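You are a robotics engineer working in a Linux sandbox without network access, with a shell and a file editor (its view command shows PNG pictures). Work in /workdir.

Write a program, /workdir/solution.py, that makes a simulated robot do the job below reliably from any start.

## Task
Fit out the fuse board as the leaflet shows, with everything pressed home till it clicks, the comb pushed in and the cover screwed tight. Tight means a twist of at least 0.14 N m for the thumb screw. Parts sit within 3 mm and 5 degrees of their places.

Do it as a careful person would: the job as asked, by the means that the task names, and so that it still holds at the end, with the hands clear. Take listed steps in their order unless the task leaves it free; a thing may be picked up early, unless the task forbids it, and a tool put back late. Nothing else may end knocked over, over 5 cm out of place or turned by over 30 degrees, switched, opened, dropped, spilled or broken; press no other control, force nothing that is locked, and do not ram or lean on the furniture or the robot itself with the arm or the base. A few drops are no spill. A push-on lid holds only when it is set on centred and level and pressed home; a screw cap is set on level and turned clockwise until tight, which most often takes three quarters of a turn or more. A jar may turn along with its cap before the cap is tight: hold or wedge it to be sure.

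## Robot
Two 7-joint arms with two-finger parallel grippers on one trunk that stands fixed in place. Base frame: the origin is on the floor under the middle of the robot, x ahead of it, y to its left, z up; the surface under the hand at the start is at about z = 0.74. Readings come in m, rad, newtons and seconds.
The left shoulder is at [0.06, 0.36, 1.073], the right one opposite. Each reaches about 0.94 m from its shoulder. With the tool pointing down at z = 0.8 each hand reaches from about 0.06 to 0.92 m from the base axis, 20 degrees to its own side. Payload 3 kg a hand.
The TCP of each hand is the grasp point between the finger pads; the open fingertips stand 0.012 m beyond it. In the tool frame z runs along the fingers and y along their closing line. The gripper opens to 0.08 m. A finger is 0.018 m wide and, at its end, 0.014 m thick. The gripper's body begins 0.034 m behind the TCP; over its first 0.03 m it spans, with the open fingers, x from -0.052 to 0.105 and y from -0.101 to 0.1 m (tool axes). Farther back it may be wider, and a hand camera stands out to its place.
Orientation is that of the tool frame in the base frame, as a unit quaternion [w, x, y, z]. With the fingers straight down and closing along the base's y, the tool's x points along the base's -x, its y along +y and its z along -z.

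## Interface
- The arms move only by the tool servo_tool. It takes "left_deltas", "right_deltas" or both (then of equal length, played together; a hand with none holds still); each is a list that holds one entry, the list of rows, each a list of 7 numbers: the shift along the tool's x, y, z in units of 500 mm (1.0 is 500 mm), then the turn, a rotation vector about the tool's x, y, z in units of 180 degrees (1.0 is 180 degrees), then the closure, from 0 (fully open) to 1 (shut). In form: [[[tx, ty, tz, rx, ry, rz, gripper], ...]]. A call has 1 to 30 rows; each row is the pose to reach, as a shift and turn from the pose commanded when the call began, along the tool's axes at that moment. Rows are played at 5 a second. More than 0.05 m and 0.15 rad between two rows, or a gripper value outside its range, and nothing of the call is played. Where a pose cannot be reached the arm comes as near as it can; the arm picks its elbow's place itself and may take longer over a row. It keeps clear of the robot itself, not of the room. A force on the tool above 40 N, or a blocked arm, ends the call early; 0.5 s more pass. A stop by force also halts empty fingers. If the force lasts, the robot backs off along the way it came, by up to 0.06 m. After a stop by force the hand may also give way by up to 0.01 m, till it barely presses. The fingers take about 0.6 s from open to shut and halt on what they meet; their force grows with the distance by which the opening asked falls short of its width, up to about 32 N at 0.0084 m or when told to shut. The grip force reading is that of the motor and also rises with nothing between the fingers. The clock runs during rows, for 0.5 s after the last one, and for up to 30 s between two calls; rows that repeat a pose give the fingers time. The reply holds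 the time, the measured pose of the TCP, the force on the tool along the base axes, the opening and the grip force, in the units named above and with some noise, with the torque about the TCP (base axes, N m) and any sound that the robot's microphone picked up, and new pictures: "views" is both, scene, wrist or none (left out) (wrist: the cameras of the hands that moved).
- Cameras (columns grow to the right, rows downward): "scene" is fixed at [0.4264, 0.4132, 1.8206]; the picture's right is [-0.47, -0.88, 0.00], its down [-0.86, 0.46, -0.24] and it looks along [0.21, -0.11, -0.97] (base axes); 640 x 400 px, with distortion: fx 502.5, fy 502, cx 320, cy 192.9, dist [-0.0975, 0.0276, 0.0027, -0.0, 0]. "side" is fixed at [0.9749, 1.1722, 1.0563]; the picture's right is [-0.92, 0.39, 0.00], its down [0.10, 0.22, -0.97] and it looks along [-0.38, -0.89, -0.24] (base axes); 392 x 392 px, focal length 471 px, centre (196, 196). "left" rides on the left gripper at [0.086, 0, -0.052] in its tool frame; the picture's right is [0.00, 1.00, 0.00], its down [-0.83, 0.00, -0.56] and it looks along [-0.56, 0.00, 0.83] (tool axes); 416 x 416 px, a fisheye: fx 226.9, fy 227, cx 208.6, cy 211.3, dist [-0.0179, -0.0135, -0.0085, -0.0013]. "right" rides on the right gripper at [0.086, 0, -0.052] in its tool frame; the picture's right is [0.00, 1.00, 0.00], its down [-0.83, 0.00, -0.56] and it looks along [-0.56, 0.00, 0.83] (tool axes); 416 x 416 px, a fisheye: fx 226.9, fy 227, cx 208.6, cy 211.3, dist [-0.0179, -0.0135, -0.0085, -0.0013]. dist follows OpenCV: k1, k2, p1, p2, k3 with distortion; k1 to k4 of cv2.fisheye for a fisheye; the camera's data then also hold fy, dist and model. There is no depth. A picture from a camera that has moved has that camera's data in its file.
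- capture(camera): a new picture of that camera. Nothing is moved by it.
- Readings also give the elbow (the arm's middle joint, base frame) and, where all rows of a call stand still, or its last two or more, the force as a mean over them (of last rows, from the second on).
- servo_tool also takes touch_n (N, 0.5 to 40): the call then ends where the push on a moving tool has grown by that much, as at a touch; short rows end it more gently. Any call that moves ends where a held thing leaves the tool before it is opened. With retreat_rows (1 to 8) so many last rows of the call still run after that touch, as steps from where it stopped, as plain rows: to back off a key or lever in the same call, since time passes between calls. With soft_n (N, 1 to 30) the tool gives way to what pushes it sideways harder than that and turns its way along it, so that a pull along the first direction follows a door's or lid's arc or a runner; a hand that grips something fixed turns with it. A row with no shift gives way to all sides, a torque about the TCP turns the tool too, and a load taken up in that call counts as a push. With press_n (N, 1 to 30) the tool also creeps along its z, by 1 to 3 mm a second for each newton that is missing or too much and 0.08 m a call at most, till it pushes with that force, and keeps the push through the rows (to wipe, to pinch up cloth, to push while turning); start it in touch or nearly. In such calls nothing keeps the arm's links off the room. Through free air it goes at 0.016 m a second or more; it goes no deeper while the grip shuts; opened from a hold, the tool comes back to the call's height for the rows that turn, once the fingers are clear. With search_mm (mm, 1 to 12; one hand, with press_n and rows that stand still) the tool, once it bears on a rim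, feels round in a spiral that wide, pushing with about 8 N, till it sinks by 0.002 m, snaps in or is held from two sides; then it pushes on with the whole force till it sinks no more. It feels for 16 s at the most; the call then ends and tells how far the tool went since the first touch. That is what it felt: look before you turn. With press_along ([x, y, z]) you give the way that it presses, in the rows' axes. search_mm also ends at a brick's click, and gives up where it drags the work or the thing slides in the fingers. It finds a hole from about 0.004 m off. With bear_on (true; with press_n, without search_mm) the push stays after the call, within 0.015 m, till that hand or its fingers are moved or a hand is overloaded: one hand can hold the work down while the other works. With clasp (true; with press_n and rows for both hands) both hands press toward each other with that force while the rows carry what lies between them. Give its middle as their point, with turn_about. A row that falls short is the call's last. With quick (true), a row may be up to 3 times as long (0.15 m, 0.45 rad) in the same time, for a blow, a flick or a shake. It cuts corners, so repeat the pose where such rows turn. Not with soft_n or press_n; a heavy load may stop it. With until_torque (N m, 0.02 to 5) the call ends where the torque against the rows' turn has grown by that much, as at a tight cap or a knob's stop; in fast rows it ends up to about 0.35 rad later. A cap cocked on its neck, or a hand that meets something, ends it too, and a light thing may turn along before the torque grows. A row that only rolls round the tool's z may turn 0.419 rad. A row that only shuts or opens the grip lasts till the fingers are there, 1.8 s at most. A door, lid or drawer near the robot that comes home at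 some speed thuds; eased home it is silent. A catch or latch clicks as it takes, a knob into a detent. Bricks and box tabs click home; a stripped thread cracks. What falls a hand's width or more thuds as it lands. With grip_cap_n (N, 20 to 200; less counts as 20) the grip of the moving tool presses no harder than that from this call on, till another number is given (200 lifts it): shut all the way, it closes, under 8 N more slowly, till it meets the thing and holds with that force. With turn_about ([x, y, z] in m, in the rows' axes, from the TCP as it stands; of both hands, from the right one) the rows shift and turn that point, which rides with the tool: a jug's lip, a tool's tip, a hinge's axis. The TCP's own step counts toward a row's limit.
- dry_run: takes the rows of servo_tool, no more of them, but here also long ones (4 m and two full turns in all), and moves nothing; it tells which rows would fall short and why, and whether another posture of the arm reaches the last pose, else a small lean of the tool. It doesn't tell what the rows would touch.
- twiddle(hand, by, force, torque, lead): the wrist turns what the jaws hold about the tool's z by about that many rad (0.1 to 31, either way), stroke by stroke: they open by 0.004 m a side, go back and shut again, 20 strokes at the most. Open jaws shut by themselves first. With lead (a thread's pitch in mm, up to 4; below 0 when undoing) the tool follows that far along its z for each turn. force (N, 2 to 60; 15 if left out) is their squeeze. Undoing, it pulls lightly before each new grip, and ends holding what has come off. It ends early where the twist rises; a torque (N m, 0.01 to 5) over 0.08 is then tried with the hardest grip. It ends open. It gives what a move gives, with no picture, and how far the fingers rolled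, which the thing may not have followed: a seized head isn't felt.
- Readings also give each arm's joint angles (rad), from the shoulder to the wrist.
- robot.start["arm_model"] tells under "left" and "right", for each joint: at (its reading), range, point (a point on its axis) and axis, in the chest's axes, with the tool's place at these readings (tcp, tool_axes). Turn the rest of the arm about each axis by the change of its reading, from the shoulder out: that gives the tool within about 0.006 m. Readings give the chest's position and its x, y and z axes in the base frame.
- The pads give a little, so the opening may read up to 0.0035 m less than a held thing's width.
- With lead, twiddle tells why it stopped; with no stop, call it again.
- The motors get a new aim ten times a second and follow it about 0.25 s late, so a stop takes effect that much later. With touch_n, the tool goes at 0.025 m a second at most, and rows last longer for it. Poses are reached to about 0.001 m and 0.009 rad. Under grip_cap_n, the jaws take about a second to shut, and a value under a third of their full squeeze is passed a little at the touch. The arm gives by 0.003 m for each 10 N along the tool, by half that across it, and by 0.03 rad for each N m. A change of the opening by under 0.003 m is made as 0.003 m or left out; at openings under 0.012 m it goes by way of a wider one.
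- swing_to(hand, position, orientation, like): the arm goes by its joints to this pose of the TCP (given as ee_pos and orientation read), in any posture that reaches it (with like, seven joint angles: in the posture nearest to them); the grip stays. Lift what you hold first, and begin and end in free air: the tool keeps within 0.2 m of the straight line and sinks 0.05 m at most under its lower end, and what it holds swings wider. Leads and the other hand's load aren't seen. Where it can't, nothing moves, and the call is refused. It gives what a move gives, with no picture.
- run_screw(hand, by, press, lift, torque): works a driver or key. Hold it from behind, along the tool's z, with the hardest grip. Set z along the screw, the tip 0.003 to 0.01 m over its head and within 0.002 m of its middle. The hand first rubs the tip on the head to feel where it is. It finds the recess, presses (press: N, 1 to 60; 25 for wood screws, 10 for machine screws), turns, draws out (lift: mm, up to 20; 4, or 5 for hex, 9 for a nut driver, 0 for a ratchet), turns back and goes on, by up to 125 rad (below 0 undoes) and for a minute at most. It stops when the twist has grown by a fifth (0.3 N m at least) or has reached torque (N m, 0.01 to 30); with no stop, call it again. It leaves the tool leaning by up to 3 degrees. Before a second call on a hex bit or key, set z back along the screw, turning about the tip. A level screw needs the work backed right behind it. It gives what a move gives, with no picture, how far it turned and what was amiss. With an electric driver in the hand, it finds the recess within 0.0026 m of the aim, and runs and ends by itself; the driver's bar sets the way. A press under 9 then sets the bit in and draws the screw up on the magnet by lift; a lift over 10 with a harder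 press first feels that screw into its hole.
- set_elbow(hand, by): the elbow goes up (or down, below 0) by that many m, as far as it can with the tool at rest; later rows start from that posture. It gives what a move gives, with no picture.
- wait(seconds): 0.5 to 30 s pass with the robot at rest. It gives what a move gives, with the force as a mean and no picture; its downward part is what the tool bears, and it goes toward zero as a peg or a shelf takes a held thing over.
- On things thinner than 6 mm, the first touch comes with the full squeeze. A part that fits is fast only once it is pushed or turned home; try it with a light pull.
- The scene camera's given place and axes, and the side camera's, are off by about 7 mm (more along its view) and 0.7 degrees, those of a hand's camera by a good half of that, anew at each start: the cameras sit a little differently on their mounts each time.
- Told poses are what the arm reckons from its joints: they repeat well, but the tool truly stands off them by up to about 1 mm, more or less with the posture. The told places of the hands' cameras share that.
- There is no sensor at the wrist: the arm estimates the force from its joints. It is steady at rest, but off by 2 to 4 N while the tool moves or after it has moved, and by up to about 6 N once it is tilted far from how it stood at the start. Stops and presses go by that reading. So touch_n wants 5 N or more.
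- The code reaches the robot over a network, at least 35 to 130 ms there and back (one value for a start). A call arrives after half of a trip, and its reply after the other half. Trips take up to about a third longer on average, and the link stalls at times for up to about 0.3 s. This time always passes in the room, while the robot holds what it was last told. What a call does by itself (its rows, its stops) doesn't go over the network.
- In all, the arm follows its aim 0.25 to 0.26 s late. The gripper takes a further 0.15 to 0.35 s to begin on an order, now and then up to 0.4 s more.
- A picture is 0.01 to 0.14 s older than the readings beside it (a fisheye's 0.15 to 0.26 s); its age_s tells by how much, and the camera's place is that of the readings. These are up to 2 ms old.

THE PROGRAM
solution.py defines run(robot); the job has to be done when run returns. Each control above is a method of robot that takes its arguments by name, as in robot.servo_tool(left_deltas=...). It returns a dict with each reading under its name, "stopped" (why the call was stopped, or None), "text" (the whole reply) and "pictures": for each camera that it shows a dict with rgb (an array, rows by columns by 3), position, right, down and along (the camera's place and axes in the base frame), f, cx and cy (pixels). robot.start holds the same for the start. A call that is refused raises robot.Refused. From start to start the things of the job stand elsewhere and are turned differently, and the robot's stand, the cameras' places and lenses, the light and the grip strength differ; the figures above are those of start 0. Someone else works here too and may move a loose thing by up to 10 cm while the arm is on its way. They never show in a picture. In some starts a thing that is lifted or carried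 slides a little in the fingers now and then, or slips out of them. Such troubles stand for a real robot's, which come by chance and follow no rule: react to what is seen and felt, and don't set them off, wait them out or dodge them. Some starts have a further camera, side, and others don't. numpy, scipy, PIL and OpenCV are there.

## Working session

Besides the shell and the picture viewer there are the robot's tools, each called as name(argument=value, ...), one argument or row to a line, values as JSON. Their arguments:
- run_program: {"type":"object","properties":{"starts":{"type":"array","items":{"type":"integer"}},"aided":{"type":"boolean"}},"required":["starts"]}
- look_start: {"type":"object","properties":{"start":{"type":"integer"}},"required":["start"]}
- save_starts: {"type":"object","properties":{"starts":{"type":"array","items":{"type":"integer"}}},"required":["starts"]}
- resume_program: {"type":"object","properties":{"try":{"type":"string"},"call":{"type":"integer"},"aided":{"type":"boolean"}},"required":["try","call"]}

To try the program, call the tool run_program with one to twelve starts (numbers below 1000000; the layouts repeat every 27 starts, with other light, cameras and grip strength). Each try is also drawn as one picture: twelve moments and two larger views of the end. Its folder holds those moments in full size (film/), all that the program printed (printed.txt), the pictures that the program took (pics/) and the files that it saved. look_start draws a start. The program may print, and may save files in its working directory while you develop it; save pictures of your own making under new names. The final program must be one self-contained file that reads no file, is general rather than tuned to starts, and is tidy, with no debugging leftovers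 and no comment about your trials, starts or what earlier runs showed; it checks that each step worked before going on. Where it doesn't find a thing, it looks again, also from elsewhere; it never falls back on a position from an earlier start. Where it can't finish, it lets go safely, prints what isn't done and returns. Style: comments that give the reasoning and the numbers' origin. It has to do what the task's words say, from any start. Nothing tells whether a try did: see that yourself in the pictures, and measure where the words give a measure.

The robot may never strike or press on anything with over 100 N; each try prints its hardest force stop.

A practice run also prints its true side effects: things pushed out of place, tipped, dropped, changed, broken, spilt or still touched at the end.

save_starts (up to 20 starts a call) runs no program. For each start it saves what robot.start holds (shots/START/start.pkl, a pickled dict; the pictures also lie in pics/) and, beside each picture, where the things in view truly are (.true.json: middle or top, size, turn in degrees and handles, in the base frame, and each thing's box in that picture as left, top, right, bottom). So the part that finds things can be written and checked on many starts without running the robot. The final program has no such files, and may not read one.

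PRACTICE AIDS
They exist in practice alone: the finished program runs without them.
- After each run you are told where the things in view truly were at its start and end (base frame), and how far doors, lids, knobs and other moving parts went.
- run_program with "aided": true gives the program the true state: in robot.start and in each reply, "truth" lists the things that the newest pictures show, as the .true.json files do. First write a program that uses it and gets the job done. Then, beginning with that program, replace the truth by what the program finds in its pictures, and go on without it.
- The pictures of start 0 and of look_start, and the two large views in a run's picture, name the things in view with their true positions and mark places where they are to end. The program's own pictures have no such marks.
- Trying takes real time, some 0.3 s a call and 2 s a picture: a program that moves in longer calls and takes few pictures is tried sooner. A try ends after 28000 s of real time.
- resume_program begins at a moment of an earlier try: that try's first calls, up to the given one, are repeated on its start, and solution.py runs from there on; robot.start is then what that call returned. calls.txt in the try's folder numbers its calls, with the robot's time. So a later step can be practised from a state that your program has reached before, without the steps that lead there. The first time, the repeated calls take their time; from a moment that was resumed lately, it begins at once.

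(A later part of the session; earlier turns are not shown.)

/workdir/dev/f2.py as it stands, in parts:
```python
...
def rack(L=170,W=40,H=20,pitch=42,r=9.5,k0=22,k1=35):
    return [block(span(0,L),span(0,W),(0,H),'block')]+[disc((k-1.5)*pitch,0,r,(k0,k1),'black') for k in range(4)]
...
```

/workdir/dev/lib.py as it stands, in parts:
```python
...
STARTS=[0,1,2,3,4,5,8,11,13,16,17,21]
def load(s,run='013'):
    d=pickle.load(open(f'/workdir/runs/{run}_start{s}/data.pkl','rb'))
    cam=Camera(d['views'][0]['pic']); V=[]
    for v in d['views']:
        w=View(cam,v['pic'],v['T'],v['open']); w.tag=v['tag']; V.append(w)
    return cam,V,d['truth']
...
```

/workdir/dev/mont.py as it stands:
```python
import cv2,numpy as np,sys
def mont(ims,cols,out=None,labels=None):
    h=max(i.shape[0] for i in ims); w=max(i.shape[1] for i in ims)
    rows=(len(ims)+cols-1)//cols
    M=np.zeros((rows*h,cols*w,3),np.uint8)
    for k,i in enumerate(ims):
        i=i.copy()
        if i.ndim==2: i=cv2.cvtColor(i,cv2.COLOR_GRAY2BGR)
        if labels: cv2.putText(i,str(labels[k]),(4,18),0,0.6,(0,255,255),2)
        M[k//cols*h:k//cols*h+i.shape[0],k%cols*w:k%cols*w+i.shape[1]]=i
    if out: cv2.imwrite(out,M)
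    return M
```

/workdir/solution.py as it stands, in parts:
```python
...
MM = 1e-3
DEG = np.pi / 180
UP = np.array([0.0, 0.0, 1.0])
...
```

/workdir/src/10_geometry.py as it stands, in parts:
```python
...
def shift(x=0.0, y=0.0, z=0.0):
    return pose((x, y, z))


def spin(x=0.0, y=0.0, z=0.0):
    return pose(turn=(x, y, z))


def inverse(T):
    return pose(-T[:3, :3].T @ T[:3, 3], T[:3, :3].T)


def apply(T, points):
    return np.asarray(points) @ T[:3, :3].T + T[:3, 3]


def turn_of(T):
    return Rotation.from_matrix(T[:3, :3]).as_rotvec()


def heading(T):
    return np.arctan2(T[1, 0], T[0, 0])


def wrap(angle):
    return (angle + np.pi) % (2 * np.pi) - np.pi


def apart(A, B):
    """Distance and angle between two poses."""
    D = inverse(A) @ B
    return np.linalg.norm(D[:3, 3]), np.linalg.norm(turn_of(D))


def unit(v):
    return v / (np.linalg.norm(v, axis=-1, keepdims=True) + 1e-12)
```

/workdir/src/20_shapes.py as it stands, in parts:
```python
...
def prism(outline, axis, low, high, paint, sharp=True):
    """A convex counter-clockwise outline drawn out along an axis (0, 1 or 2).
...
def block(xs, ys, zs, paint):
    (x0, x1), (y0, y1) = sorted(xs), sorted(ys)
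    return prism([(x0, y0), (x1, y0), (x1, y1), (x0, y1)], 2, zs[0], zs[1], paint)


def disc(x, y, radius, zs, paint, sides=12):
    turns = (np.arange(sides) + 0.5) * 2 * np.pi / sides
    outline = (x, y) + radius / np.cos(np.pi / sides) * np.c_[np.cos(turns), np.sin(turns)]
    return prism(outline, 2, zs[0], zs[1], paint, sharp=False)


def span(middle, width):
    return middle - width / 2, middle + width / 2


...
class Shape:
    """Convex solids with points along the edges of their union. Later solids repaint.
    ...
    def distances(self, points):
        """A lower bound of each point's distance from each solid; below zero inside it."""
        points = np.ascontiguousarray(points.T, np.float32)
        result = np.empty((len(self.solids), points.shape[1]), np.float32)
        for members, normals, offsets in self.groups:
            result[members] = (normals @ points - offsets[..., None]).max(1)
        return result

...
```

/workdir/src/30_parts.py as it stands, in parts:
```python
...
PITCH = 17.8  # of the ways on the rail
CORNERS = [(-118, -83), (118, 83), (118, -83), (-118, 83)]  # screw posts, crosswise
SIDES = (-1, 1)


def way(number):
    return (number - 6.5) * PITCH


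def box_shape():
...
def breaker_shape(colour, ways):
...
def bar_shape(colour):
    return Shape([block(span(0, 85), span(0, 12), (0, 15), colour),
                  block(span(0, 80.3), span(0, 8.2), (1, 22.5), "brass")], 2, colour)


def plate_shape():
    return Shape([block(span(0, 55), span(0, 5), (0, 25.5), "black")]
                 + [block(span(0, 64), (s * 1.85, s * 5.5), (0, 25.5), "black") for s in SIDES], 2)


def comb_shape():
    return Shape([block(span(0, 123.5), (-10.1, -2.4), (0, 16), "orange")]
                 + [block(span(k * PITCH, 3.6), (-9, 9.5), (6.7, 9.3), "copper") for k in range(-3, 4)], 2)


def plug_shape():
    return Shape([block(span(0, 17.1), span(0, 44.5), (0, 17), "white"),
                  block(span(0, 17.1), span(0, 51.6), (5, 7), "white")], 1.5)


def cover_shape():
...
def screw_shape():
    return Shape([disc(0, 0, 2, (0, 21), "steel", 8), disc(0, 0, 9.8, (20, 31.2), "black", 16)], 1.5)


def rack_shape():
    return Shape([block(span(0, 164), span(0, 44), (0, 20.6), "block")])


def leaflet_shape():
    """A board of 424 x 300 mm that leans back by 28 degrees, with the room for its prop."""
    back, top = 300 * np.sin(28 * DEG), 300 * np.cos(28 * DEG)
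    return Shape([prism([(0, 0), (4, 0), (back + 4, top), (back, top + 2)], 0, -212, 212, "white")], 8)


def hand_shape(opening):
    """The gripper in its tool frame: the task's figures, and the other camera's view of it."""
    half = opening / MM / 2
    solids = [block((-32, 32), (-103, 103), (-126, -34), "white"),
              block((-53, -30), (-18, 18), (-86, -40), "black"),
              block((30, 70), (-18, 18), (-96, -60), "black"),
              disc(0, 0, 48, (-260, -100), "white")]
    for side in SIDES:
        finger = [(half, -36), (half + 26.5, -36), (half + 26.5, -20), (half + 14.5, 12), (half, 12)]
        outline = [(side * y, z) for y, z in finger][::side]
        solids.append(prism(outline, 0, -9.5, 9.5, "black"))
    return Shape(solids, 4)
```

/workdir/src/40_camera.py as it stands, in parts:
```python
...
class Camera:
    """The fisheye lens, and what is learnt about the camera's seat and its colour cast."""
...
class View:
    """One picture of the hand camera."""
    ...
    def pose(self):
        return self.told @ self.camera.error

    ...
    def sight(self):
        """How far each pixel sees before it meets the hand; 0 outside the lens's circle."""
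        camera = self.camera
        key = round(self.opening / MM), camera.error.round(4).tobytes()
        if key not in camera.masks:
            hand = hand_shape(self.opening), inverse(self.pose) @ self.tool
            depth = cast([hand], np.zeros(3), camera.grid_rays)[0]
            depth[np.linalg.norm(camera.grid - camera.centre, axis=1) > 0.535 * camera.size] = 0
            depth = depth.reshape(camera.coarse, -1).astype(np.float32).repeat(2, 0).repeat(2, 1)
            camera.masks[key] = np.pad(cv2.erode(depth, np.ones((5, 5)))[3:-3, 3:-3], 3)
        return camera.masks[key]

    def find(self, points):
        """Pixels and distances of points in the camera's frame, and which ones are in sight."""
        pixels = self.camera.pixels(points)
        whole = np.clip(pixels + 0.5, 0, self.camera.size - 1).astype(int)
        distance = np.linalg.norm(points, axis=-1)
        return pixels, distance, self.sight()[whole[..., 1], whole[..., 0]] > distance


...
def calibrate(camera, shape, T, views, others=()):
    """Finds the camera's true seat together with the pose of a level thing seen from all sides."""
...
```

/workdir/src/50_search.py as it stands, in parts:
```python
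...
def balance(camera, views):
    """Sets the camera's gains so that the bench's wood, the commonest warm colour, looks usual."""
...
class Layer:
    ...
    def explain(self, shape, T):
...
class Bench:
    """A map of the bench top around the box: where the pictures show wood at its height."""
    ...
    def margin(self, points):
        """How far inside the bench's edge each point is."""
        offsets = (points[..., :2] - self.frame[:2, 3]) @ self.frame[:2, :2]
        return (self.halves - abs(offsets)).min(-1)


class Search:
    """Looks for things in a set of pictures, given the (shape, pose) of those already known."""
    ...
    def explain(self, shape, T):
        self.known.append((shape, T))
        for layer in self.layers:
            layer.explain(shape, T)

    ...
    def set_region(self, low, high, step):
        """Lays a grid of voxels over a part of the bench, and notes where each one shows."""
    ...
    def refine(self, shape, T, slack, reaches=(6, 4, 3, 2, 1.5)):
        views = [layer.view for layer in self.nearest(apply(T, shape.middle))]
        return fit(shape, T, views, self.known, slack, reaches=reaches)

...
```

```bash
cd /workdir; cat > src/60_arm.py <<'E'


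# --------------------------------------------------------------------------------------
# The arms.
# --------------------------------------------------------------------------------------

DOWN = spin(y=np.pi)  # the tool with its fingers straight down and its camera toward -x


class Setback(Exception):
    """A step did not go as planned. The job looks again and carries on from what it sees."""


class Arm:
    def __init__(self, robot, side):
        self.robot, self.side = robot, side
        model = robot.start["arm_model"][side]
        chest = pose(robot.start["chest position"], np.transpose(robot.start["chest axes"]))
        self.points = apply(chest, model["point"])
        self.axes = unit(np.array(model["axis"]) @ chest[:3, :3].T)
        self.zero = np.array(model["at"])
        self.limits = np.transpose(model["range"])
        self.zero_pose = chest @ pose(model["tcp"], np.transpose(model["tool_axes"]))
        self.closure = 0.0
        self.read(robot.start)

    def read(self, reply):
        def reading(name):
            return np.array(reply[f"{self.side}_{name}"])

        self.reply = reply
        self.pose = pose(reading("ee_pos"), Rotation.from_quat(np.roll(reading("orientation"), -1)).as_matrix())
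        self.joints, self.opening = reading("joint angles"), float(reading("opening"))
        self.force, self.torque = reading("force"), reading("ft_torque")
        self.heard = " ".join(line for line in reply["text"].splitlines() if line.startswith("heard"))
        return reply

    def forward(self, joints):
        """The tool's pose, and a point and the direction of each joint's axis."""
        T, points, axes = np.eye(4), [], []
        turns = Rotation.from_rotvec(self.axes * (joints - self.zero)[:, None]).as_matrix()
        for point, axis, turn in zip(self.points, self.axes, turns):
            points.append(apply(T, point))
            axes.append(T[:3, :3] @ axis)
            T = T @ pose(point - turn @ point, turn)
        return T @ self.zero_pose, np.array(points), np.array(axes)

    def posture(self, goal):
        """Joint angles for this pose with the elbow up, or None if a joint nears its limit."""
        reach = goal[:2, 3] - self.points[0, :2]
        bearing = np.arctan2(reach[1], reach[0])
        sense = self.axes[0, 2]
        upright = Rotation.align_vectors([-UP], [goal[:3, 2]])[0].as_matrix() @ goal[:3, :3]
        middle = self.limits[:, 6].mean()
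        roll = middle + wrap(sense * (bearing - heading(pose(turn=upright) @ DOWN)) - middle)
        joints = np.array([sense * bearing, 0.3, 0, 2.0, 0, 0.85, roll])
        for _ in range(25):
            T, points, axes = self.forward(joints)
            error = np.r_[goal[:3, 3] - T[:3, 3], 0.3 * turn_of(goal @ inverse(T))]
            if abs(error).max() < 0.3 * MM:
                inside = (joints > self.limits[0] + 0.08) & (joints < self.limits[1] - 0.08)
                # Below 0.55 rad the elbow is nearly stretched, and the arm loses its reach.
                return joints if inside.all() and joints[3] > 0.55 else None
            rates = np.c_[np.cross(axes, T[:3, 3] - points), 0.3 * axes].T * (1, 1, 0.3, 1, 1, 1, 1)
            step = rates.T @ np.linalg.solve(rates @ rates.T + 1e-4 * np.eye(6), error) * (1, 1, 0.3, 1, 1, 1, 1)
            joints = joints + step / max(1, abs(step).max() / 0.4)
        return None

    def play(self, poses, **options):
        """Sends poses as rows. They count from the measured pose, which takes out any sag."""
        steps = [inverse(self.pose) @ T for T in poses]
        rows = [[*(D[:3, 3] / 0.5).tolist(), *(turn_of(D) / np.pi).tolist(), self.closure] for D in steps]
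        return self.read(self.robot.servo_tool(**{f"{self.side}_deltas": [rows]}, **options))

    def follow(self, poses, stride=0.04, **options):
        """Goes through the poses in straight lines, `stride` a row. Returns why it stopped early."""
        rows, last = [], self.pose
        for T in poses:
            turn = turn_of(T @ inverse(last))
            count = int(max(np.linalg.norm(T[:3, 3] - last[:3, 3]) / stride, np.linalg.norm(turn) / 0.13)) + 1
            for share in np.arange(1, count + 1) / count:
                rows.append(pose(last[:3, 3] + share * (T[:3, 3] - last[:3, 3]), (spin(*turn * share) @ last)[:3, :3]))
            last = T
        # The last pose is repeated so that the arm is at rest for readings and pictures. Calls
        # are kept to 20 rows: a row's turn, at most 0.13 rad each, cannot pass half a circle.
        rows.append(last)
        for first in range(0, len(rows), 20):
            stopped = self.play(rows[first:first + 20], **options)["stopped"]
            if stopped:
                return stopped
        return None

    def move(self, *poses, stride=0.04, **options):
        """A move through free air, which has to arrive."""
        stopped = self.follow(poses, stride, **options)
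        distance, angle = apart(self.pose, poses[-1])
        if stopped or distance > 6 * MM or angle > 4 * DEG:
            raise Setback(stopped or f"the {self.side} arm fell short")

    def grip(self, opening):
        self.closure = float(np.clip(1 - opening / 0.08, 0, 1))
        return self.play([self.pose] * 2)["stopped"]

    def press(self, force, direction=-UP, rows=8, **options):
        """Pushes that hard, and gives way sideways so that the work is not dragged along."""
        along = (direction @ self.pose[:3, :3]).tolist()
        return self.play([self.pose] * rows, press_n=force, press_along=along, soft_n=2, **options)["stopped"]

    def route(self, goal, joints):
        """Poses on the straight line to the goal, turned the way that the joints can follow."""
        count = int(max(apart(self.pose, goal)[0] / 0.039, abs(joints - self.joints).max() / 0.11)) + 1
        return [pose(self.pose[:3, 3] + share * (goal[:3, 3] - self.pose[:3, 3]),
                     self.forward(self.joints + share * (joints - self.joints))[0][:3, :3])
                for share in np.arange(1, count) / count] + [goal]
E
python - <<'E'
s=open('/workdir/src/30_parts.py').read()
a=s.index('def hand_shape')
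s=s[:a]+'''@functools.lru_cache(maxsize=None)
def hand_shape(opening, with_camera=True):
    """The gripper in its tool frame: the task's figures, and the other camera's view of it."""
    solids = [block((-32, 32), (-103, 103), (-126, -34), "white"),
              block((-53, -30), (-18, 18), (-86, -40), "black"),
              block((30, 106), (-18, 18), (-96, -44), "black") if with_camera else
              block((30, 70), (-18, 18), (-96, -60), "black"),
              disc(0, 0, 48, (-260, -100), "white")]
    half = opening / 2
    for side in SIDES:
        finger = [(half, -36), (half + 26.5, -36), (half + 26.5, -20), (half + 14.5, 12), (half, 12)]
        outline = [(side * y, z) for y, z in finger][::side]
        solids.append(prism(outline, 0, -9.2, 9.2, "black"))
    return Shape(solids, 3)
'''
open('/workdir/src/30_parts.py','w').write(s)
s=open('/workdir/src/40_camera.py').read()
s=s.replace("hand_shape(self.opening),","hand_shape(key[0], False),")
open('/workdir/src/40_camera.py','w').write(s)
s=open('/workdir/src/20_shapes.py').read()
s+='''

def clearance(shape, T, things, limit=20 * MM):
    """A lower bound of the gap between a shape and several (shape, pose), up to the limit."""
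    for other, X in things:
        if np.linalg.norm(apply(T, shape.middle) - apply(X, other.middle)) < shape.radius + other.radius + limit:
            D = inverse(X) @ T
            for solid, points in ((other, apply(D, shape.points)), (shape, apply(inverse(D), other.points))):
                points = points[((points > solid.low - limit) & (points < solid.high + limit)).all(1)]
                limit = min(limit, solid.distances(points).min(initial=limit))
                if limit < -2 * MM:
                    return limit
    return limit
'''
open('/workdir/src/20_shapes.py','w').write(s)
E
cat > dev/t6.py <<'E'
exec(open('dev/lib.py').read())
class R: start=pickle.load(open('shots/0/start.pkl','rb'))
L=Arm(R,'left'); Rr=Arm(R,'right')
d=pickle.load(open('runs/013_start0/data.pkl','rb')); t0=time.time()
for v in d['views'][::2]: print((np.array(apart(L.forward(v['q'])[0],v['T']))*1e3).round(1),v['q'],L.posture(v['T']))
print(time.time()-t0, Rr.posture(Rr.pose),Rr.joints, Rr.posture(Rr.pose@spin(z=1)))
for r in (.3,.35,.5,.8,.85,.9):
  print(r,[L.posture(pose((.06+r,.36,z))@DOWN) is not None for z in (.76,.82,.88,.94,1.0)])
E
python dev/t6.py
```

```text
[0.2 1.7] [-0.478 -0.297 -0.044  2.367 -0.014  1.075  0.012] [-0.524  -0.2966  0.      2.3666 -0.0011  1.0756  0.0024]
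[0.9 1.5] [-0.117  0.487  0.154  1.367 -0.073  1.292  0.042] [0.0006 0.4836 0.     1.3673 0.0021 1.2909 0.0021]
[0.5 1.6] [ 0.089 -0.328  0.408  2.37   0.141  1.08  -0.108] [ 0.5263 -0.3006 -0.      2.3722 -0.0044  1.0712  0.0084]
[1.  1.7] [ 0.387  0.539  0.538  1.361 -0.274  1.316  0.143] [ 0.7842  0.4832  0.0001  1.3691  0.0027  1.2905 -0.0042]
[0.7 0.9] [-0.173  0.475  0.386  1.888 -0.239  0.82  -0.536] [ 0.1851  0.4418 -0.0001  1.8934 -0.0013  0.8022 -0.6876]
[0.8 3. ] [-0.407  0.595  0.621  1.911 -0.483  0.787 -1.787] [ 0.1747  0.4924 -0.0001  1.9305 -0.0024  0.72   -2.0942]
[0.3 2.4] [ 0.143  0.412  0.021  2.128 -0.857  0.445  0.045] [ 0.223   0.4107 -0.061   2.1347 -0.8076  0.4231  0.0175]
[0.8 2.6] [-0.281  0.545  0.469  2.04   0.016  0.354 -0.787] [ 0.1576  0.4906  0.0442  2.0167  0.5155  0.4084 -1.1313]
[1.1 1.4] [-0.325  1.244  0.176  0.595 -0.173  1.307 -1.094] [-0.2644  1.2239 -0.0002  0.6248 -0.0016  1.2887 -1.135 ]
[0.3 0.9] [-0.412  0.396  0.298  2.119 -0.194  0.648 -0.852] [-0.1133  0.3783 -0.0002  2.1229 -0.0039  0.6368 -0.9813]
[1.  1.9] [-0.258 -0.171  0.447  2.894  0.18   0.407 -0.853] [ 0.1397 -0.158  -0.      2.8959 -0.0083  0.4008 -0.7235]
[0.8 1.7] [-0.066  0.005  0.689  2.693 -0.017  0.443 -0.234] [ 0.6239  0.0039 -0.0002  2.6946 -0.0101  0.442  -0.2381]
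[0.7 1.7] [-0.002  0.255  0.642  2.398 -0.297  0.557  0.009] [ 0.668   0.1991 -0.0003  2.4082 -0.0082  0.5336 -0.1963]
0.01788187026977539 [ 0.5265  0.4065 -0.      1.6558 -0.      1.0793  0.5264] [ 0.452  0.408  0.086  1.655 -0.038  1.08   0.55 ] [ 0.5266  0.4062 -0.      1.6562 -0.      1.0792  1.5265]
0.3 [False, False, False, False, True]
0.35 [True, True, True, True, True]
0.5 [True, True, True, True, True]
0.8 [False, True, True, True, False]
0.85 [False, False, False, False, False]
0.9 [False, False, False, False, False]
```

```bash
cd /workdir; python - <<'E'
s=open('/workdir/src/30_parts.py').read()
s=s.replace('''def rack_shape():
    return Shape([block(span(0, 164), span(0, 44), (0, 20.6), "block")])
''','''def rack_shape(screws=()):
    """The block that the screws stand in. It is nearly the bench's colour: their knobs show it."""
    knobs = [disc(x, 0, 9.8, (25.2, 36.4), "black") for x in screws]
    return Shape([block(span(0, 164), span(0, 44), (0, 20.6), "block")] + knobs, mark="black" if knobs else None)
''')
s=s.replace('''SIDES = (-1, 1)
''','''RACK_HOLES = (-63, -21, 21, 63)
SIDES = (-1, 1)
''')
open('/workdir/src/30_parts.py','w').write(s)
E
cat > src/65_kit.py <<'E'


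# --------------------------------------------------------------------------------------
# The parts: where they go, and where they can be held.
# --------------------------------------------------------------------------------------

# Points all over a finger's pad, in the tool frame.
PAD = np.array([(x, 0, z) for x in np.linspace(-7.5, 7.5, 6) for z in np.linspace(-6.5, 10.5, 9)]) * MM
HALF_TURNS = [spin(), spin(z=np.pi), spin(y=np.pi), spin(x=np.pi)]
ON_END = [spin(y=side * np.pi / 2) for side in SIDES]
ON_SIDE = [spin(x=side * np.pi / 2) for side in SIDES]


class Faces:
    """Two opposite faces of a part, across an axis: those of a block, given in millimetres."""

    def __init__(self, axis, *extents, turn=0.0, cost=0.0):
        self.low, self.high = np.transpose(extents) * MM
        self.frame, self.cost = spin(z=turn), cost
        self.closing = self.frame[:3, axis]
        self.width = self.high[axis] - self.low[axis]
        middle, half = (self.low + self.high) / 2, (self.high - self.low) / 2
        # Places for the TCP: dense near the borders, where the depth of the grip is decided.
        offsets = [{0, *(s * d for s in SIDES for d in (h / 3, h - 8 * MM, h - 5 * MM, h - 2.5 * MM, h, h + 3 * MM) if d > 0)}
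                   for h in half]
        offsets[axis] = {0}
        self.points = apply(self.frame, middle + np.array(list(itertools.product(*map(sorted, offsets)))))

    def contact(self, tcps, axes):
        """For tools with these axes at these points: the share of the pad that lies on the faces."""
        points = (tcps[:, None] + PAD @ axes.T) @ self.frame[:3, :3]
        return ((points > self.low) & (points < self.high)).all(2).mean(1)


class Thing:
    def __init__(self, name, shape):
        self.name, self.shape = name, shape
        self.pose = None  # in the base frame; None while it is not known


class Part(Thing):
    """A thing to be fitted.

    `seat` is its pose in the thing `on` which it goes, and `twins` are the turns about its
    middle that leave it the same. `rests` are the ways to set it down for another grip, each
    with the number of regrips still to come.
    """

    def __init__(self, name, shape, on, seat, faces, twins=HALF_TURNS[:1], rests=()):
        super().__init__(name, shape)
        self.on, self.seat, self.faces = on, shift(*np.array(seat) * MM), faces
        middle = shift(0, 0, shape.middle[2])
        self.twins = [middle @ twin @ inverse(middle) for twin in twins]
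        self.rests = [(0, twin) for twin in twins if abs(twin[0, 0]) > 0.99 and twin[1, 1] > 0.99] + list(rests)
        self.home = False

    def errors(self, T=None):
        """The part's pose (or T) in the frame of its seat, for the twin that fits best."""
        T = inverse(self.on.pose @ self.seat) @ (self.pose if T is None else T)
        return max((T @ twin for twin in self.twins), key=np.trace)


class Bar(Part):
    def __init__(self, name, colour, box, x):
        super().__init__(name, bar_shape(colour), box, (x, 66, 4),
                         [Faces(1, span(0, 85), span(0, 12), (0, 15)), Faces(2, span(0, 80), span(0, 8.2), (0, 22.5))],
                         HALF_TURNS[:2], [(1, T) for T in ON_END] + [(2, T) for T in ON_SIDE])


class Plate(Part):
    def __init__(self, name, box, x):
        extents = span(0, 64), span(0, 11), (0, 25.5)
        super().__init__(name, plate_shape(), box, (x, 93.5, 8.5), [Faces(axis, *extents) for axis in range(3)],
                         HALF_TURNS, [(1, T) for T in ON_SIDE])


class Breaker(Part):
    def __init__(self, name, colour, box, first, ways=1):
        xs = span(0, ways * PITCH - 0.35)
        faces = [Faces(1, xs, span(0, 44.85), (49.3, 67.4)), Faces(0, xs, span(0, 82), (5.5, 49.3), cost=0.5),
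                 Faces(0, xs, span(0, 44.85), (30, 67.4), cost=0.5)]
        faces += [Faces(2, xs, span(side * 31.7, 18.6), (0, 49.3), cost=0.5) for side in SIDES]
        super().__init__(name, breaker_shape(colour, ways), box, (way(first + (ways - 1) / 2), 0, 5.8), faces,
                         rests=[(1, T) for T in ON_END + ON_SIDE])


class Comb(Part):
    def __init__(self, box):
        extents = span(0, 123.5), (-10.1, -2.4)
        super().__init__("comb", comb_shape(), box, (way(7), -38.6, 25.4),
                         [Faces(1, *extents, (9.3, 16)), Faces(1, *extents, (0, 6.7)), Faces(2, *extents, (0, 16))],
                         HALF_TURNS[::2], [(1, T @ spin(z=10 * DEG * T[2, 0])) for T in ON_END])


class Cover(Part):
    def __init__(self, box):
        super().__init__("cover", cover_shape(), box, (0, 0, 33.5),
                         [Faces(0, span(side * 118.85, 11.7), span(0, 42), (31, 47)) for side in SIDES])


class Plug(Part):
    def __init__(self, name, cover, number):
        xs = span(0, 17.1)
        super().__init__(name, plug_shape(), cover, (way(number), 0, 26),
                         [Faces(1, xs, span(0, 44.5), (7, 17)), Faces(1, xs, span(0, 51.6), (0, 17), cost=1),
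                          Faces(0, xs, span(0, 44.5), (0, 17)), Faces(2, xs, span(0, 44.5), (0, 17))],
                         HALF_TURNS[:2], [(1, T) for T in ON_END + ON_SIDE])


class Screw(Part):
    def __init__(self, name, cover, corner):
        turns = np.arange(12) * np.pi / 6
        super().__init__(name, screw_shape(), cover, (*corner, 11),
                         [Faces(0, span(0, 19.6), span(0, 12), (20, 31.2), turn=turn) for turn in turns[:6]],
                         [spin(z=turn) for turn in turns])
        self.rests = [(1, spin(x=side * 69 * DEG)) for side in SIDES]


def leaflet_order(box):
    """The parts in the order of the leaflet's ten steps."""
    cover = Cover(box)
    singles = enumerate(("yellow", "blue", "grey", "grey", "red", "green"), 5)
    return [Bar("neutral bar", "blue", box, -52), Bar("earth bar", "green", box, 52),
            Plate("left entry plate", box, -50), Plate("right entry plate", box, 50),
            Breaker("main switch", "red", box, 1, 2), Breaker("residual current switch", "blue", box, 3, 2),
            *(Breaker(f"{colour} breaker {number}", colour, box, number) for number, colour in singles),
            Comb(box), cover,
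            *(Plug(f"blanking plug {number}", cover, number) for number in (11, 12)),
            *(Screw(f"thumb screw {number}", cover, corner) for number, corner in enumerate(CORNERS, 1))]
E
python - <<'E'
exec(open('/workdir/dev/lib.py').read())
import os
for s in STARTS:
    e,g,Ts=pickle.load(open(f'/tmp/found{s}.pkl','rb')); sh=np.array([.06,.36])
    print(s,'screws r',[round(np.linalg.norm(apply(Ts[3],(x*MM,0,0))[:2]-sh),3) for x in RACK_HOLES],'handles',[round(np.linalg.norm(apply(Ts[2],(x*MM,0,0))[:2]-sh),3) for x in (-119,119)],'min r',round(min(np.linalg.norm(T[:2,3]-sh) for T in Ts),3), 'leaflet',(inverse(Ts[0])@Ts[1])[:2,3].round(3),round(heading(inverse(Ts[0])@Ts[1])/DEG))
E
```

```text
0 screws r [np.float64(0.769), np.float64(0.795), np.float64(0.822), np.float64(0.851)] handles [np.float64(0.954), np.float64(0.774)] min r 0.331 leaflet [-0.018  0.136] 7
1 screws r [np.float64(0.761), np.float64(0.801), np.float64(0.841), np.float64(0.881)] handles [np.float64(0.961), np.float64(0.775)] min r 0.369 leaflet [-0.02   0.133] -2
2 screws r [np.float64(0.73), np.float64(0.767), np.float64(0.804), np.float64(0.842)] handles [np.float64(0.974), np.float64(0.784)] min r 0.311 leaflet [-0.031  0.143] 12
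3 screws r [np.float64(0.766), np.float64(0.796), np.float64(0.828), np.float64(0.861)] handles [np.float64(0.971), np.float64(0.786)] min r 0.333 leaflet [0.084 0.119] 1
4 screws r [np.float64(0.826), np.float64(0.787), np.float64(0.748), np.float64(0.709)] handles [np.float64(0.989), np.float64(0.807)] min r 0.331 leaflet [-0.017  0.129] 2
5 screws r [np.float64(0.865), np.float64(0.823), np.float64(0.781), np.float64(0.74)] handles [np.float64(0.946), np.float64(0.807)] min r 0.309 leaflet [-0.009  0.151] -1
8 screws r [np.float64(0.853), np.float64(0.816), np.float64(0.778), np.float64(0.741)] handles [np.float64(0.981), np.float64(0.767)] min r 0.359 leaflet [0.079 0.13 ] -1
11 screws r [np.float64(0.845), np.float64(0.804), np.float64(0.763), np.float64(0.722)] handles [np.float64(0.966), np.float64(0.797)] min r 0.368 leaflet [0.019 0.161] -2
13 screws r [np.float64(0.856), np.float64(0.815), np.float64(0.774), np.float64(0.734)] handles [np.float64(0.931), np.float64(0.756)] min r 0.344 leaflet [0.01  0.149] -4
16 screws r [np.float64(0.838), np.float64(0.799), np.float64(0.759), np.float64(0.72)] handles [np.float64(0.973), np.float64(0.794)] min r 0.303 leaflet [0.026 0.157] 3
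17 screws r [np.float64(0.767), np.float64(0.792), np.float64(0.818), np.float64(0.845)] handles [np.float64(0.994), np.float64(0.802)] min r 0.335 leaflet [-0.    0.14] -11
21 screws r [np.float64(0.852), np.float64(0.811), np.float64(0.771), np.float64(0.73)] handles [np.float64(0.969), np.float64(0.771)] min r 0.332 leaflet [-0.015  0.117] 2
```

```bash
cd /workdir; cat > src/70_scene.py <<'E'


# --------------------------------------------------------------------------------------
# What is known about the bench, and how the left hand gets about in it and looks at it.
# --------------------------------------------------------------------------------------

CRUISE = BENCH + 95 * MM  # nothing but the leaflet stands higher than 82 mm
FOUND = 0.75  # true finds have a merit of 0.9 and more; look-alikes stay well under that


class Scene:
    def __init__(self, robot):
        self.robot = robot
        self.arm, self.helper = Arm(robot, "left"), Arm(robot, "right")
        self.camera = Camera(robot.start["pictures"]["left"])
        self.box, self.leaflet = Thing("box", box_shape()), Thing("leaflet", leaflet_shape())
        self.rack = Thing("rack", rack_shape())
        self.parts = leaflet_order(self.box)
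        self.bench = None
        self.held = None  # the part in the hand
        self.in_hand = None  # and its pose in the tool frame

    def known(self, *without):
        return [t for t in (self.box, self.leaflet, self.rack, *self.parts)
                if t.pose is not None and t is not self.held and t not in without]

    def solids(self, *without):
        return [(t.shape, t.pose) for t in self.known(*without)]

    def shift_with_load(self, thing, T):
        """Notes a new pose of a thing; the parts that are home in it have gone along."""
        for part in self.parts:
            if part.on is thing and part.home:
                self.shift_with_load(part, T @ inverse(thing.pose) @ part.pose)
        thing.pose = T

    # Getting about

    def body(self, tool, opening=None):
        """The hand, and what it holds, as (shape, pose)."""
        hand = hand_shape(round((self.arm.opening if opening is None else opening) / MM)), tool
        return [hand] + ([(self.held.shape, tool @ self.in_hand)] if self.held else [])

    def above(self, tool, level=CRUISE):
        """The tool raised or lowered so that all that moves with it is just above this level."""
        return shift(z=level - min(apply(T, s.corners)[:, 2].min() for s, T in self.body(tool))) @ tool

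    def is_free(self, tool, gap=8 * MM):
        return all(clearance(shape, T, self.solids(), gap) >= gap for shape, T in self.body(tool))

    def rise(self):
        goal = self.above(self.arm.pose)
        if goal[2, 3] > self.arm.pose[2, 3] + 2 * MM:
            self.arm.follow([goal], stride=0.02)

    def travel(self, goal):
        """Goes to a pose above the things, bending the way round the leaflet where needed."""
        arm = self.arm
        joints = arm.posture(goal)
        if joints is None or not self.is_free(goal, 2 * MM):
            raise Setback("a pose is out of reach")
        route = arm.route(goal, joints)
        route = [max(T, self.above(T), key=lambda X: X[2, 3]) for T in route[:-1]] + [goal]
        bulge = np.sqrt(np.sin(np.pi * np.arange(1, len(route) + 1) / len(route)).clip(0))
        away = -self.leaflet.pose[:3, 1] if self.leaflet.pose is not None else UP
        for detour, gap in itertools.product((0, 0.03, 0.06, 0.1), (12 * MM, 3 * MM)):
            way = [shift(*(share * detour * away)) @ T for share, T in zip(bulge, route)]
            if (gap > 10 * MM or detour > 0.05) and all(self.is_free(T, gap) for T in way[:-1]):
                return arm.move(*way)
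        raise Setback("no free way")

    # Looking

    def look(self):
        picture = self.robot.capture(camera="left")["pictures"]["left"]
        return View(self.camera, picture, self.arm.pose, self.arm.opening)

    def look_from(self, tools):
        """Pictures from those of the poses that can be reached."""
        views = []
        for tool in tools:
            try:
                self.travel(tool)
                views.append(self.look())
            except Setback:
                pass
        return views

    def viewpoint(self, point, height, turn):
        """A tool pose above a point, drawn in to where the arm is at ease."""
        shoulder = self.arm.points[0, :2]
        bearing = np.arctan2(*(point[:2] - shoulder)[::-1])
        radius = np.clip(np.linalg.norm(point[:2] - shoulder), 0.37, 0.76)
        return shift(*shoulder, BENCH + height) @ spin(z=bearing) @ shift(x=radius) @ spin(z=turn) @ DOWN

    def overview(self, turn=0.0):
        """Pictures of all that the left arm can reach, from above the leaflet's top."""
        stops = (0.45, 30), (0.7, 22), (0.7, 0), (0.45, 0), (0.45, -30), (0.45, -55), (0.7, -45), (0.7, -22)
        points = [self.arm.points[0] + spin(z=bearing * DEG)[:3, 0] * radius for radius, bearing in stops]
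        return self.look_from([self.viewpoint(point, 0.34, turn) for point in points])

    def survey(self):
        """Finds the box, calibrates the camera on it, and then finds everything else."""
        box, leaflet = self.box, self.leaflet
        views = []
        for turn in (0, 90 * DEG, -60 * DEG):
            views += self.overview(turn)
            balance(self.camera, views)
            search = Search(views)
            search.set_region((0.2, -0.3), (1.2, 0.9, BENCH + 0.27), 12 * MM)
            merits = []
            for thing in (box, leaflet):
                merit, thing.pose = search.find(thing.shape, FACES[:1], lambda p: p[..., 0] > 0)
                search.explain(thing.shape, thing.pose)
                merits.append(merit)
            if min(merits) > FOUND:
                break
            box.pose = leaflet.pose = None
        else:
            raise Setback("the box or the leaflet was not found")

        # x, y, z in the box's frame, the tool's turn, and its lean about its x and y.
        stops = ((0, -60, 340, 90, 0, 0), (0, -10, 170, 90, 0, 0), (0, -20, 130, 170, 0, 0), (0, -20, 130, 10, 0, 0),
                 (0, -30, 135, 90, 25, 0), (0, -30, 135, 90, -25, 0), (0, -60, 130, 90, 0, 25), (0, 0, 130, 90, 0, -20))
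        close = self.look_from([box.pose @ shift(x * MM, y * MM, z * MM) @ spin(z=turn * DEG) @ DOWN
                                @ spin(x=a * DEG, y=b * DEG) for x, y, z, turn, a, b in stops])
        box.pose = calibrate(self.camera, box.shape, box.pose, close, self.solids(box))
        search = Search(views + close, self.solids(leaflet))
        leaflet.pose = search.refine(leaflet.shape, leaflet.pose, LYING)
        search.explain(leaflet.shape, leaflet.pose)
        self.bench = Bench(search, box.pose)
        self.find_standing(search)
        self.bench = Bench(search, box.pose)

    def find_standing(self, search):
        """Finds the parts that stand on the bench; large ones first, as they could hide small ones."""
        def on_bench(points):
            return self.bench.margin(points) > 0

        def order(part):
            return part.shape.mark == PAINT["grey"], -np.prod(part.shape.high - part.shape.low)

        middle = self.box.pose[:2, 3]
        search.set_region(middle - 0.52, (*(middle + 0.52), BENCH + 0.085), 4 * MM)
        merit, T = search.find(rack_shape(RACK_HOLES), FACES[:1], on_bench)
        # The block's own outline hardly shows on the wood, which halves the rack's merit.
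        if merit > FOUND / 2:
            self.rack.pose = T
            search.explain(rack_shape(RACK_HOLES), T)
            for screw, x in zip((p for p in self.parts if isinstance(p, Screw)), RACK_HOLES):
                screw.pose = T @ shift(x * MM, 0, 5.2 * MM)
        standing = [p for p in self.parts if not isinstance(p, Screw)]
        for part in sorted(standing, key=lambda p: (isinstance(p, Plug), *order(p))):
            merit, T = search.find(part.shape, FACES[:1], on_bench)
            if merit > FOUND / 3:
                part.pose = T
                search.explain(part.shape, T)
E
cat > src/80_job.py <<'E'


# --------------------------------------------------------------------------------------
# Choosing grips.
# --------------------------------------------------------------------------------------

LEANS = np.array([0, -10, 10, -20, 20, -32, 32, -45, 45, -58, 58]) * DEG


class Hold:
    """A way to hold a part: the tool's pose in the part's frame."""

    def __init__(self, cost, grasp, width):
        self.cost, self.grasp, self.width = cost, grasp, width
        self.opening = None


def lean_cost(tool):
    """Upright is best; a tool that leans by more than 60 degrees is of no use."""
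    lean = np.arccos(np.clip(-tool[2, 2], -1, 1))
    return (lean / (30 * DEG)) ** 2 + 0.5 * lean if lean < 60 * DEG and abs(tool[2, 1]) < 0.6 else np.inf


def holds(part):
    """The ways to take a part as it lies, with firm, central and upright ones costing least."""
    found = []
    up = part.pose[2, :3]
    for faces in part.faces:
        if abs(faces.closing @ up) < 0.6:
            down = unit((faces.closing @ up) * faces.closing - up)
            options = []
            for side, lean in itertools.product(SIDES, LEANS):
                closing = side * faces.closing
                axes = np.c_[np.cross(closing, down), closing, down] @ spin(y=lean)[:3, :3]
                contact = faces.contact(faces.points, axes)
                lever = np.linalg.norm(np.cross(faces.points - part.shape.middle, up), axis=1)
                costs = (faces.cost + lean_cost(part.pose @ pose(turn=axes)) + lever / (10 * MM) / 2
                         + 3 * (1 - np.sqrt(contact)))
                # Most places are ruled out at once: the fingertips would be in the bench.
                tips = apply(part.pose, faces.points)[:, 2] + 12 * MM * (up @ axes[:, 2]) - 9 * MM * abs(up @ axes[:, 0])
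                usable = np.flatnonzero((contact > 0.12) & (tips > BENCH + 1.5 * MM) & np.isfinite(costs))
                options += [Hold(costs[i], pose(faces.points[i], axes), faces.width) for i in usable]
            found += options
    return sorted(found, key=lambda hold: hold.cost)


class Planner:
    """Chooses how to take one part and where to put it, clear of the given things."""

    def __init__(self, scene, part, things):
        self.scene, self.part, self.things = scene, part, things
        self.holds = holds(part)
        self.pick_costs = {}

    def room_cost(self, tool, opening, least):
        """The cost of coming straight down to this pose: endless if the arm cannot."""
        hand = hand_shape(round(opening / MM))
        gap = min(6 * MM, apply(tool, hand.corners)[:, 2].min() - BENCH + 4 * MM)
        for height in (0, 0.012, 0.03, 0.055, 0.09):
            gap = clearance(hand, shift(z=height) @ tool, self.things, gap)
            if gap < least or gap < 5 * MM and apply(tool, hand.corners)[:, 2].min() < BENCH + MM:
                return np.inf
        postures = [self.scene.arm.posture(T) for T in (tool, self.scene.above(tool))]
        if any(joints is None for joints in postures):
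            return np.inf
        # The wrist and the forearm, about 65 mm thick, have to stay above the things too.
        points = self.scene.arm.forward(postures[0])[1]
        if points[5, 2] < BENCH + 0.15:
            return np.inf
        return 3 * (1 - gap / (6 * MM)) ** 2 + 4 * max(0, 0.8 - min(joints[3] for joints in postures))

    def pick_cost(self, hold):
        if hold not in self.pick_costs:
            self.pick_costs[hold] = np.inf
            part, width = self.part, round(hold.width / MM)
            # Shut on the part, only the pads may touch it.
            if clearance(hand_shape(width + 3), hold.grasp, [(part.shape, np.eye(4))], MM) >= 0.7 * MM:
                for play, extra in ((7 * MM, 0), (4 * MM, 0.5), (2.5 * MM, 1.5)):
                    opening = min(hold.width + 2 * play, 0.08)
                    cost = extra + self.room_cost(part.pose @ hold.grasp, opening, MM)
                    if cost < self.pick_costs[hold]:
                        self.pick_costs[hold], hold.opening = cost, opening
                    if cost < extra + 0.5:
                        break
        return self.pick_costs[hold]

    def to_seat(self):
        """The best (hold, pose in the frame of the thing it goes on) without a regrip, or None."""
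        part = self.part
        seats = [part.seat @ twin for twin in part.twins]
        options = sorted(((hold.cost + lean_cost(part.on.pose @ seat @ hold.grasp), i, k)
                          for i, hold in enumerate(self.holds) for k, seat in enumerate(seats)))
        best, plan = np.inf, None
        for cost, i, k in options:
            if cost >= best:
                break
            hold = self.holds[i]
            cost += self.pick_cost(hold)
            if cost < best:
                cost += self.room_cost(part.on.pose @ seats[k] @ hold.grasp, hold.width + 5 * MM, 0.5 * MM)
                if cost < best:
                    best, plan = cost - 0.2, (hold, seats[k])
        return plan
E
cat > dev/t7.py <<'E'
exec(open('dev/lib.py').read())
class R: start=pickle.load(open('shots/0/start.pkl','rb'))
for s in [int(a) for a in sys.argv[1:]]:
    sc=Scene(R); e,g,Ts=pickle.load(open(f'/tmp/found{s}.pkl','rb'))
    sc.box.pose,sc.leaflet.pose,cv,sc.rack.pose=Ts[:4]; P=sc.parts
    idx={4:4,5:5,6:6,7:7,8:10,9:11,10:8,11:9,0:12,1:13,12:14,2:15,3:16,14:17,15:18}
    for k,i in idx.items(): P[k].pose=Ts[i]
    P[13].pose=cv
    for p,x in zip(P[16:],RACK_HOLES): p.pose=sc.rack.pose@shift(x*MM,0,5.2*MM)
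    print('start',s)
    for p in P:
        t0=time.time(); pl=Planner(sc,p,sc.solids(p)); r=pl.to_seat()
        if r:
            h,seat=r; print(f'  {p.name[:18]:18}',len(pl.holds),'cost',round(h.cost,1),round(pl.pick_cost(h),1),'tcp',(h.grasp[:3,3]*1e3).round(1),'z',h.grasp[:3,2].round(2),'x@seat',(seat@h.grasp)[:3,0].round(1),'w',round(h.width*1e3),round(h.opening*1e3),f'{time.time()-t0:.1f}s')
        else: print(' ',p.name,'NONE',f'{time.time()-t0:.1f}s'); seat=p.seat
        p.pose=p.on.pose@seat; p.home=True
E
OMP_NUM_THREADS=1 OPENBLAS_NUM_THREADS=1 python dev/t7.py 2 21
```

```text
start 2
  neutral bar NONE 0.9s
  earth bar          348 cost 1.6 0.5 tcp [ 0.  0. 18.] z [-0.34  0.   -0.94] x@seat [ 0.9 -0.   0.3] w 12 26 1.4s
  left entry plate NONE 13.8s
  right entry plate NONE 14.1s
  main switch        9476 cost 0.2 0.0 tcp [ 0.   0.  62.4] z [-0.  0. -1.] x@seat [ 1.  0. -0.] w 45 59 0.1s
  residual current s 9476 cost 0.2 0.0 tcp [ 0.   0.  62.4] z [ 0.  0. -1.] x@seat [1. 0. 0.] w 45 59 0.1s
  yellow breaker 5   9476 cost 0.6 0.0 tcp [ 3.7  0.  62.4] z [ 0.  0. -1.] x@seat [1. 0. 0.] w 45 59 0.7s
  blue breaker 6     9476 cost 0.6 0.0 tcp [ 3.7  0.  62.4] z [ 0.  0. -1.] x@seat [1. 0. 0.] w 45 59 1.0s
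  grey breaker 7     9476 cost 0.6 0.0 tcp [ 3.7  0.  62.4] z [ 0.  0. -1.] x@seat [1. 0. 0.] w 45 59 0.8s
  grey breaker 8     9476 cost 0.6 0.0 tcp [ 3.7  0.  62.4] z [-0.  0. -1.] x@seat [ 1.  0. -0.] w 45 59 0.9s
  red breaker 9      9476 cost 0.6 0.0 tcp [ 3.7  0.  62.4] z [ 0.  0. -1.] x@seat [1. 0. 0.] w 45 59 0.8s
  green breaker 10   9476 cost 0.6 0.0 tcp [ 3.7  0.  62.4] z [ 0.  0. -1.] x@seat [1. 0. 0.] w 45 59 0.8s
  comb NONE 0.1s
  cover              6060 cost 6.3 0.0 tcp [118.8   0.   44.5] z [ 0.  0. -1.] x@seat [ 0. -1. -0.] w 12 26 0.1s
  blanking plug 11   1772 cost 1.0 0.0 tcp [ 0.  0. 20.] z [ 0.  0. -1.] x@seat [-1.  0.  0.] w 44 58 1.1s
  blanking plug 12   1772 cost 1.3 0.0 tcp [-2.8  0.  20. ] z [ 0.  0. -1.] x@seat [-1.  0.  0.] w 44 58 1.7s
  thumb screw 1      15276 cost 1.4 0.0 tcp [ 0.   0.  34.2] z [ 0. -0. -1.] x@seat [-0. -1.  0.] w 20 34 30.3s
  thumb screw 2      15276 cost 1.4 0.0 tcp [ 0.   0.  34.2] z [ 0. -0. -1.] x@seat [-0. -1.  0.] w 20 34 28.0s
  thumb screw 3      15276 cost 1.5 0.9 tcp [-3.5  0.  34.2] z [ 0. -0. -1.] x@seat [-0. -1.  0.] w 20 34 36.7s
  thumb screw 4      15276 cost 2.5 1.0 tcp [-7.8  4.5 34.2] z [ 0.15 -0.09 -0.98] x@seat [-0.9  0.5  0.2] w 20 34 55.8s
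start 21
  neutral bar NONE 1.6s
  earth bar NONE 0.4s
  left entry plate NONE 9.1s
  right entry plate NONE 20.5s
  main switch        9502 cost 0.2 0.0 tcp [ 0.   0.  62.4] z [ 0.  0. -1.] x@seat [1. 0. 0.] w 45 59 0.1s
  residual current s 9502 cost 0.2 0.0 tcp [ 0.   0.  62.4] z [ 0.  0. -1.] x@seat [1. 0. 0.] w 45 59 0.2s
  yellow breaker 5   9476 cost 0.6 0.0 tcp [ 3.7  0.  62.4] z [ 0.  0. -1.] x@seat [1. 0. 0.] w 45 59 0.8s
  blue breaker 6     9476 cost 0.6 0.0 tcp [ 3.7  0.  62.4] z [ 0.  0. -1.] x@seat [1. 0. 0.] w 45 59 0.9s
  grey breaker 7     9502 cost 0.6 0.0 tcp [ 3.7  0.  62.4] z [-0.  0. -1.] x@seat [ 1.  0. -0.] w 45 59 0.8s
  grey breaker 8     9476 cost 0.6 0.0 tcp [ 3.7  0.  62.4] z [ 0.  0. -1.] x@seat [1. 0. 0.] w 45 59 0.8s
  red breaker 9      9476 cost 0.6 0.0 tcp [ 3.7  0.  62.4] z [ 0.  0. -1.] x@seat [1. 0. 0.] w 45 59 0.8s
  green breaker 10   9502 cost 0.6 0.0 tcp [ 3.7  0.  62.4] z [ 0.  0. -1.] x@seat [1. 0. 0.] w 45 59 0.8s
  comb NONE 0.1s
  cover              6060 cost 6.3 0.2 tcp [118.8 -13.   44.5] z [ 0. -0. -1.] x@seat [ 0. -1.  0.] w 12 26 0.4s
  blanking plug 11   1772 cost 1.0 0.0 tcp [ 0.  0. 20.] z [ 0.  0. -1.] x@seat [1. 0. 0.] w 44 58 1.7s
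  blanking plug 12   1772 cost 1.3 0.0 tcp [-2.8  0.  20. ] z [ 0.  0. -1.] x@seat [-1.  0.  0.] w 44 58 1.4s
  thumb screw 1      15276 cost 2.4 0.4 tcp [ 5.2 -3.  34.2] z [-0.3   0.17 -0.94] x@seat [-0.8 -0.5 -0.3] w 20 34 47.4s
  thumb screw 2      15276 cost 1.5 0.1 tcp [ 0.   0.  34.2] z [-0.15 -0.09 -0.98] x@seat [-0.5 -0.9 -0.2] w 20 34 39.7s
  thumb screw 3      15276 cost 1.4 0.0 tcp [ 0.   0.  34.2] z [-0.  0. -1.] x@seat [-0.9 -0.5 -0. ] w 20 34 25.9s
  thumb screw 4      15276 cost 1.5 0.0 tcp [ 2.  -0.  34.2] z [-0.  0. -1.] x@seat [-0. -1. -0.] w 20 34 44.0s
```

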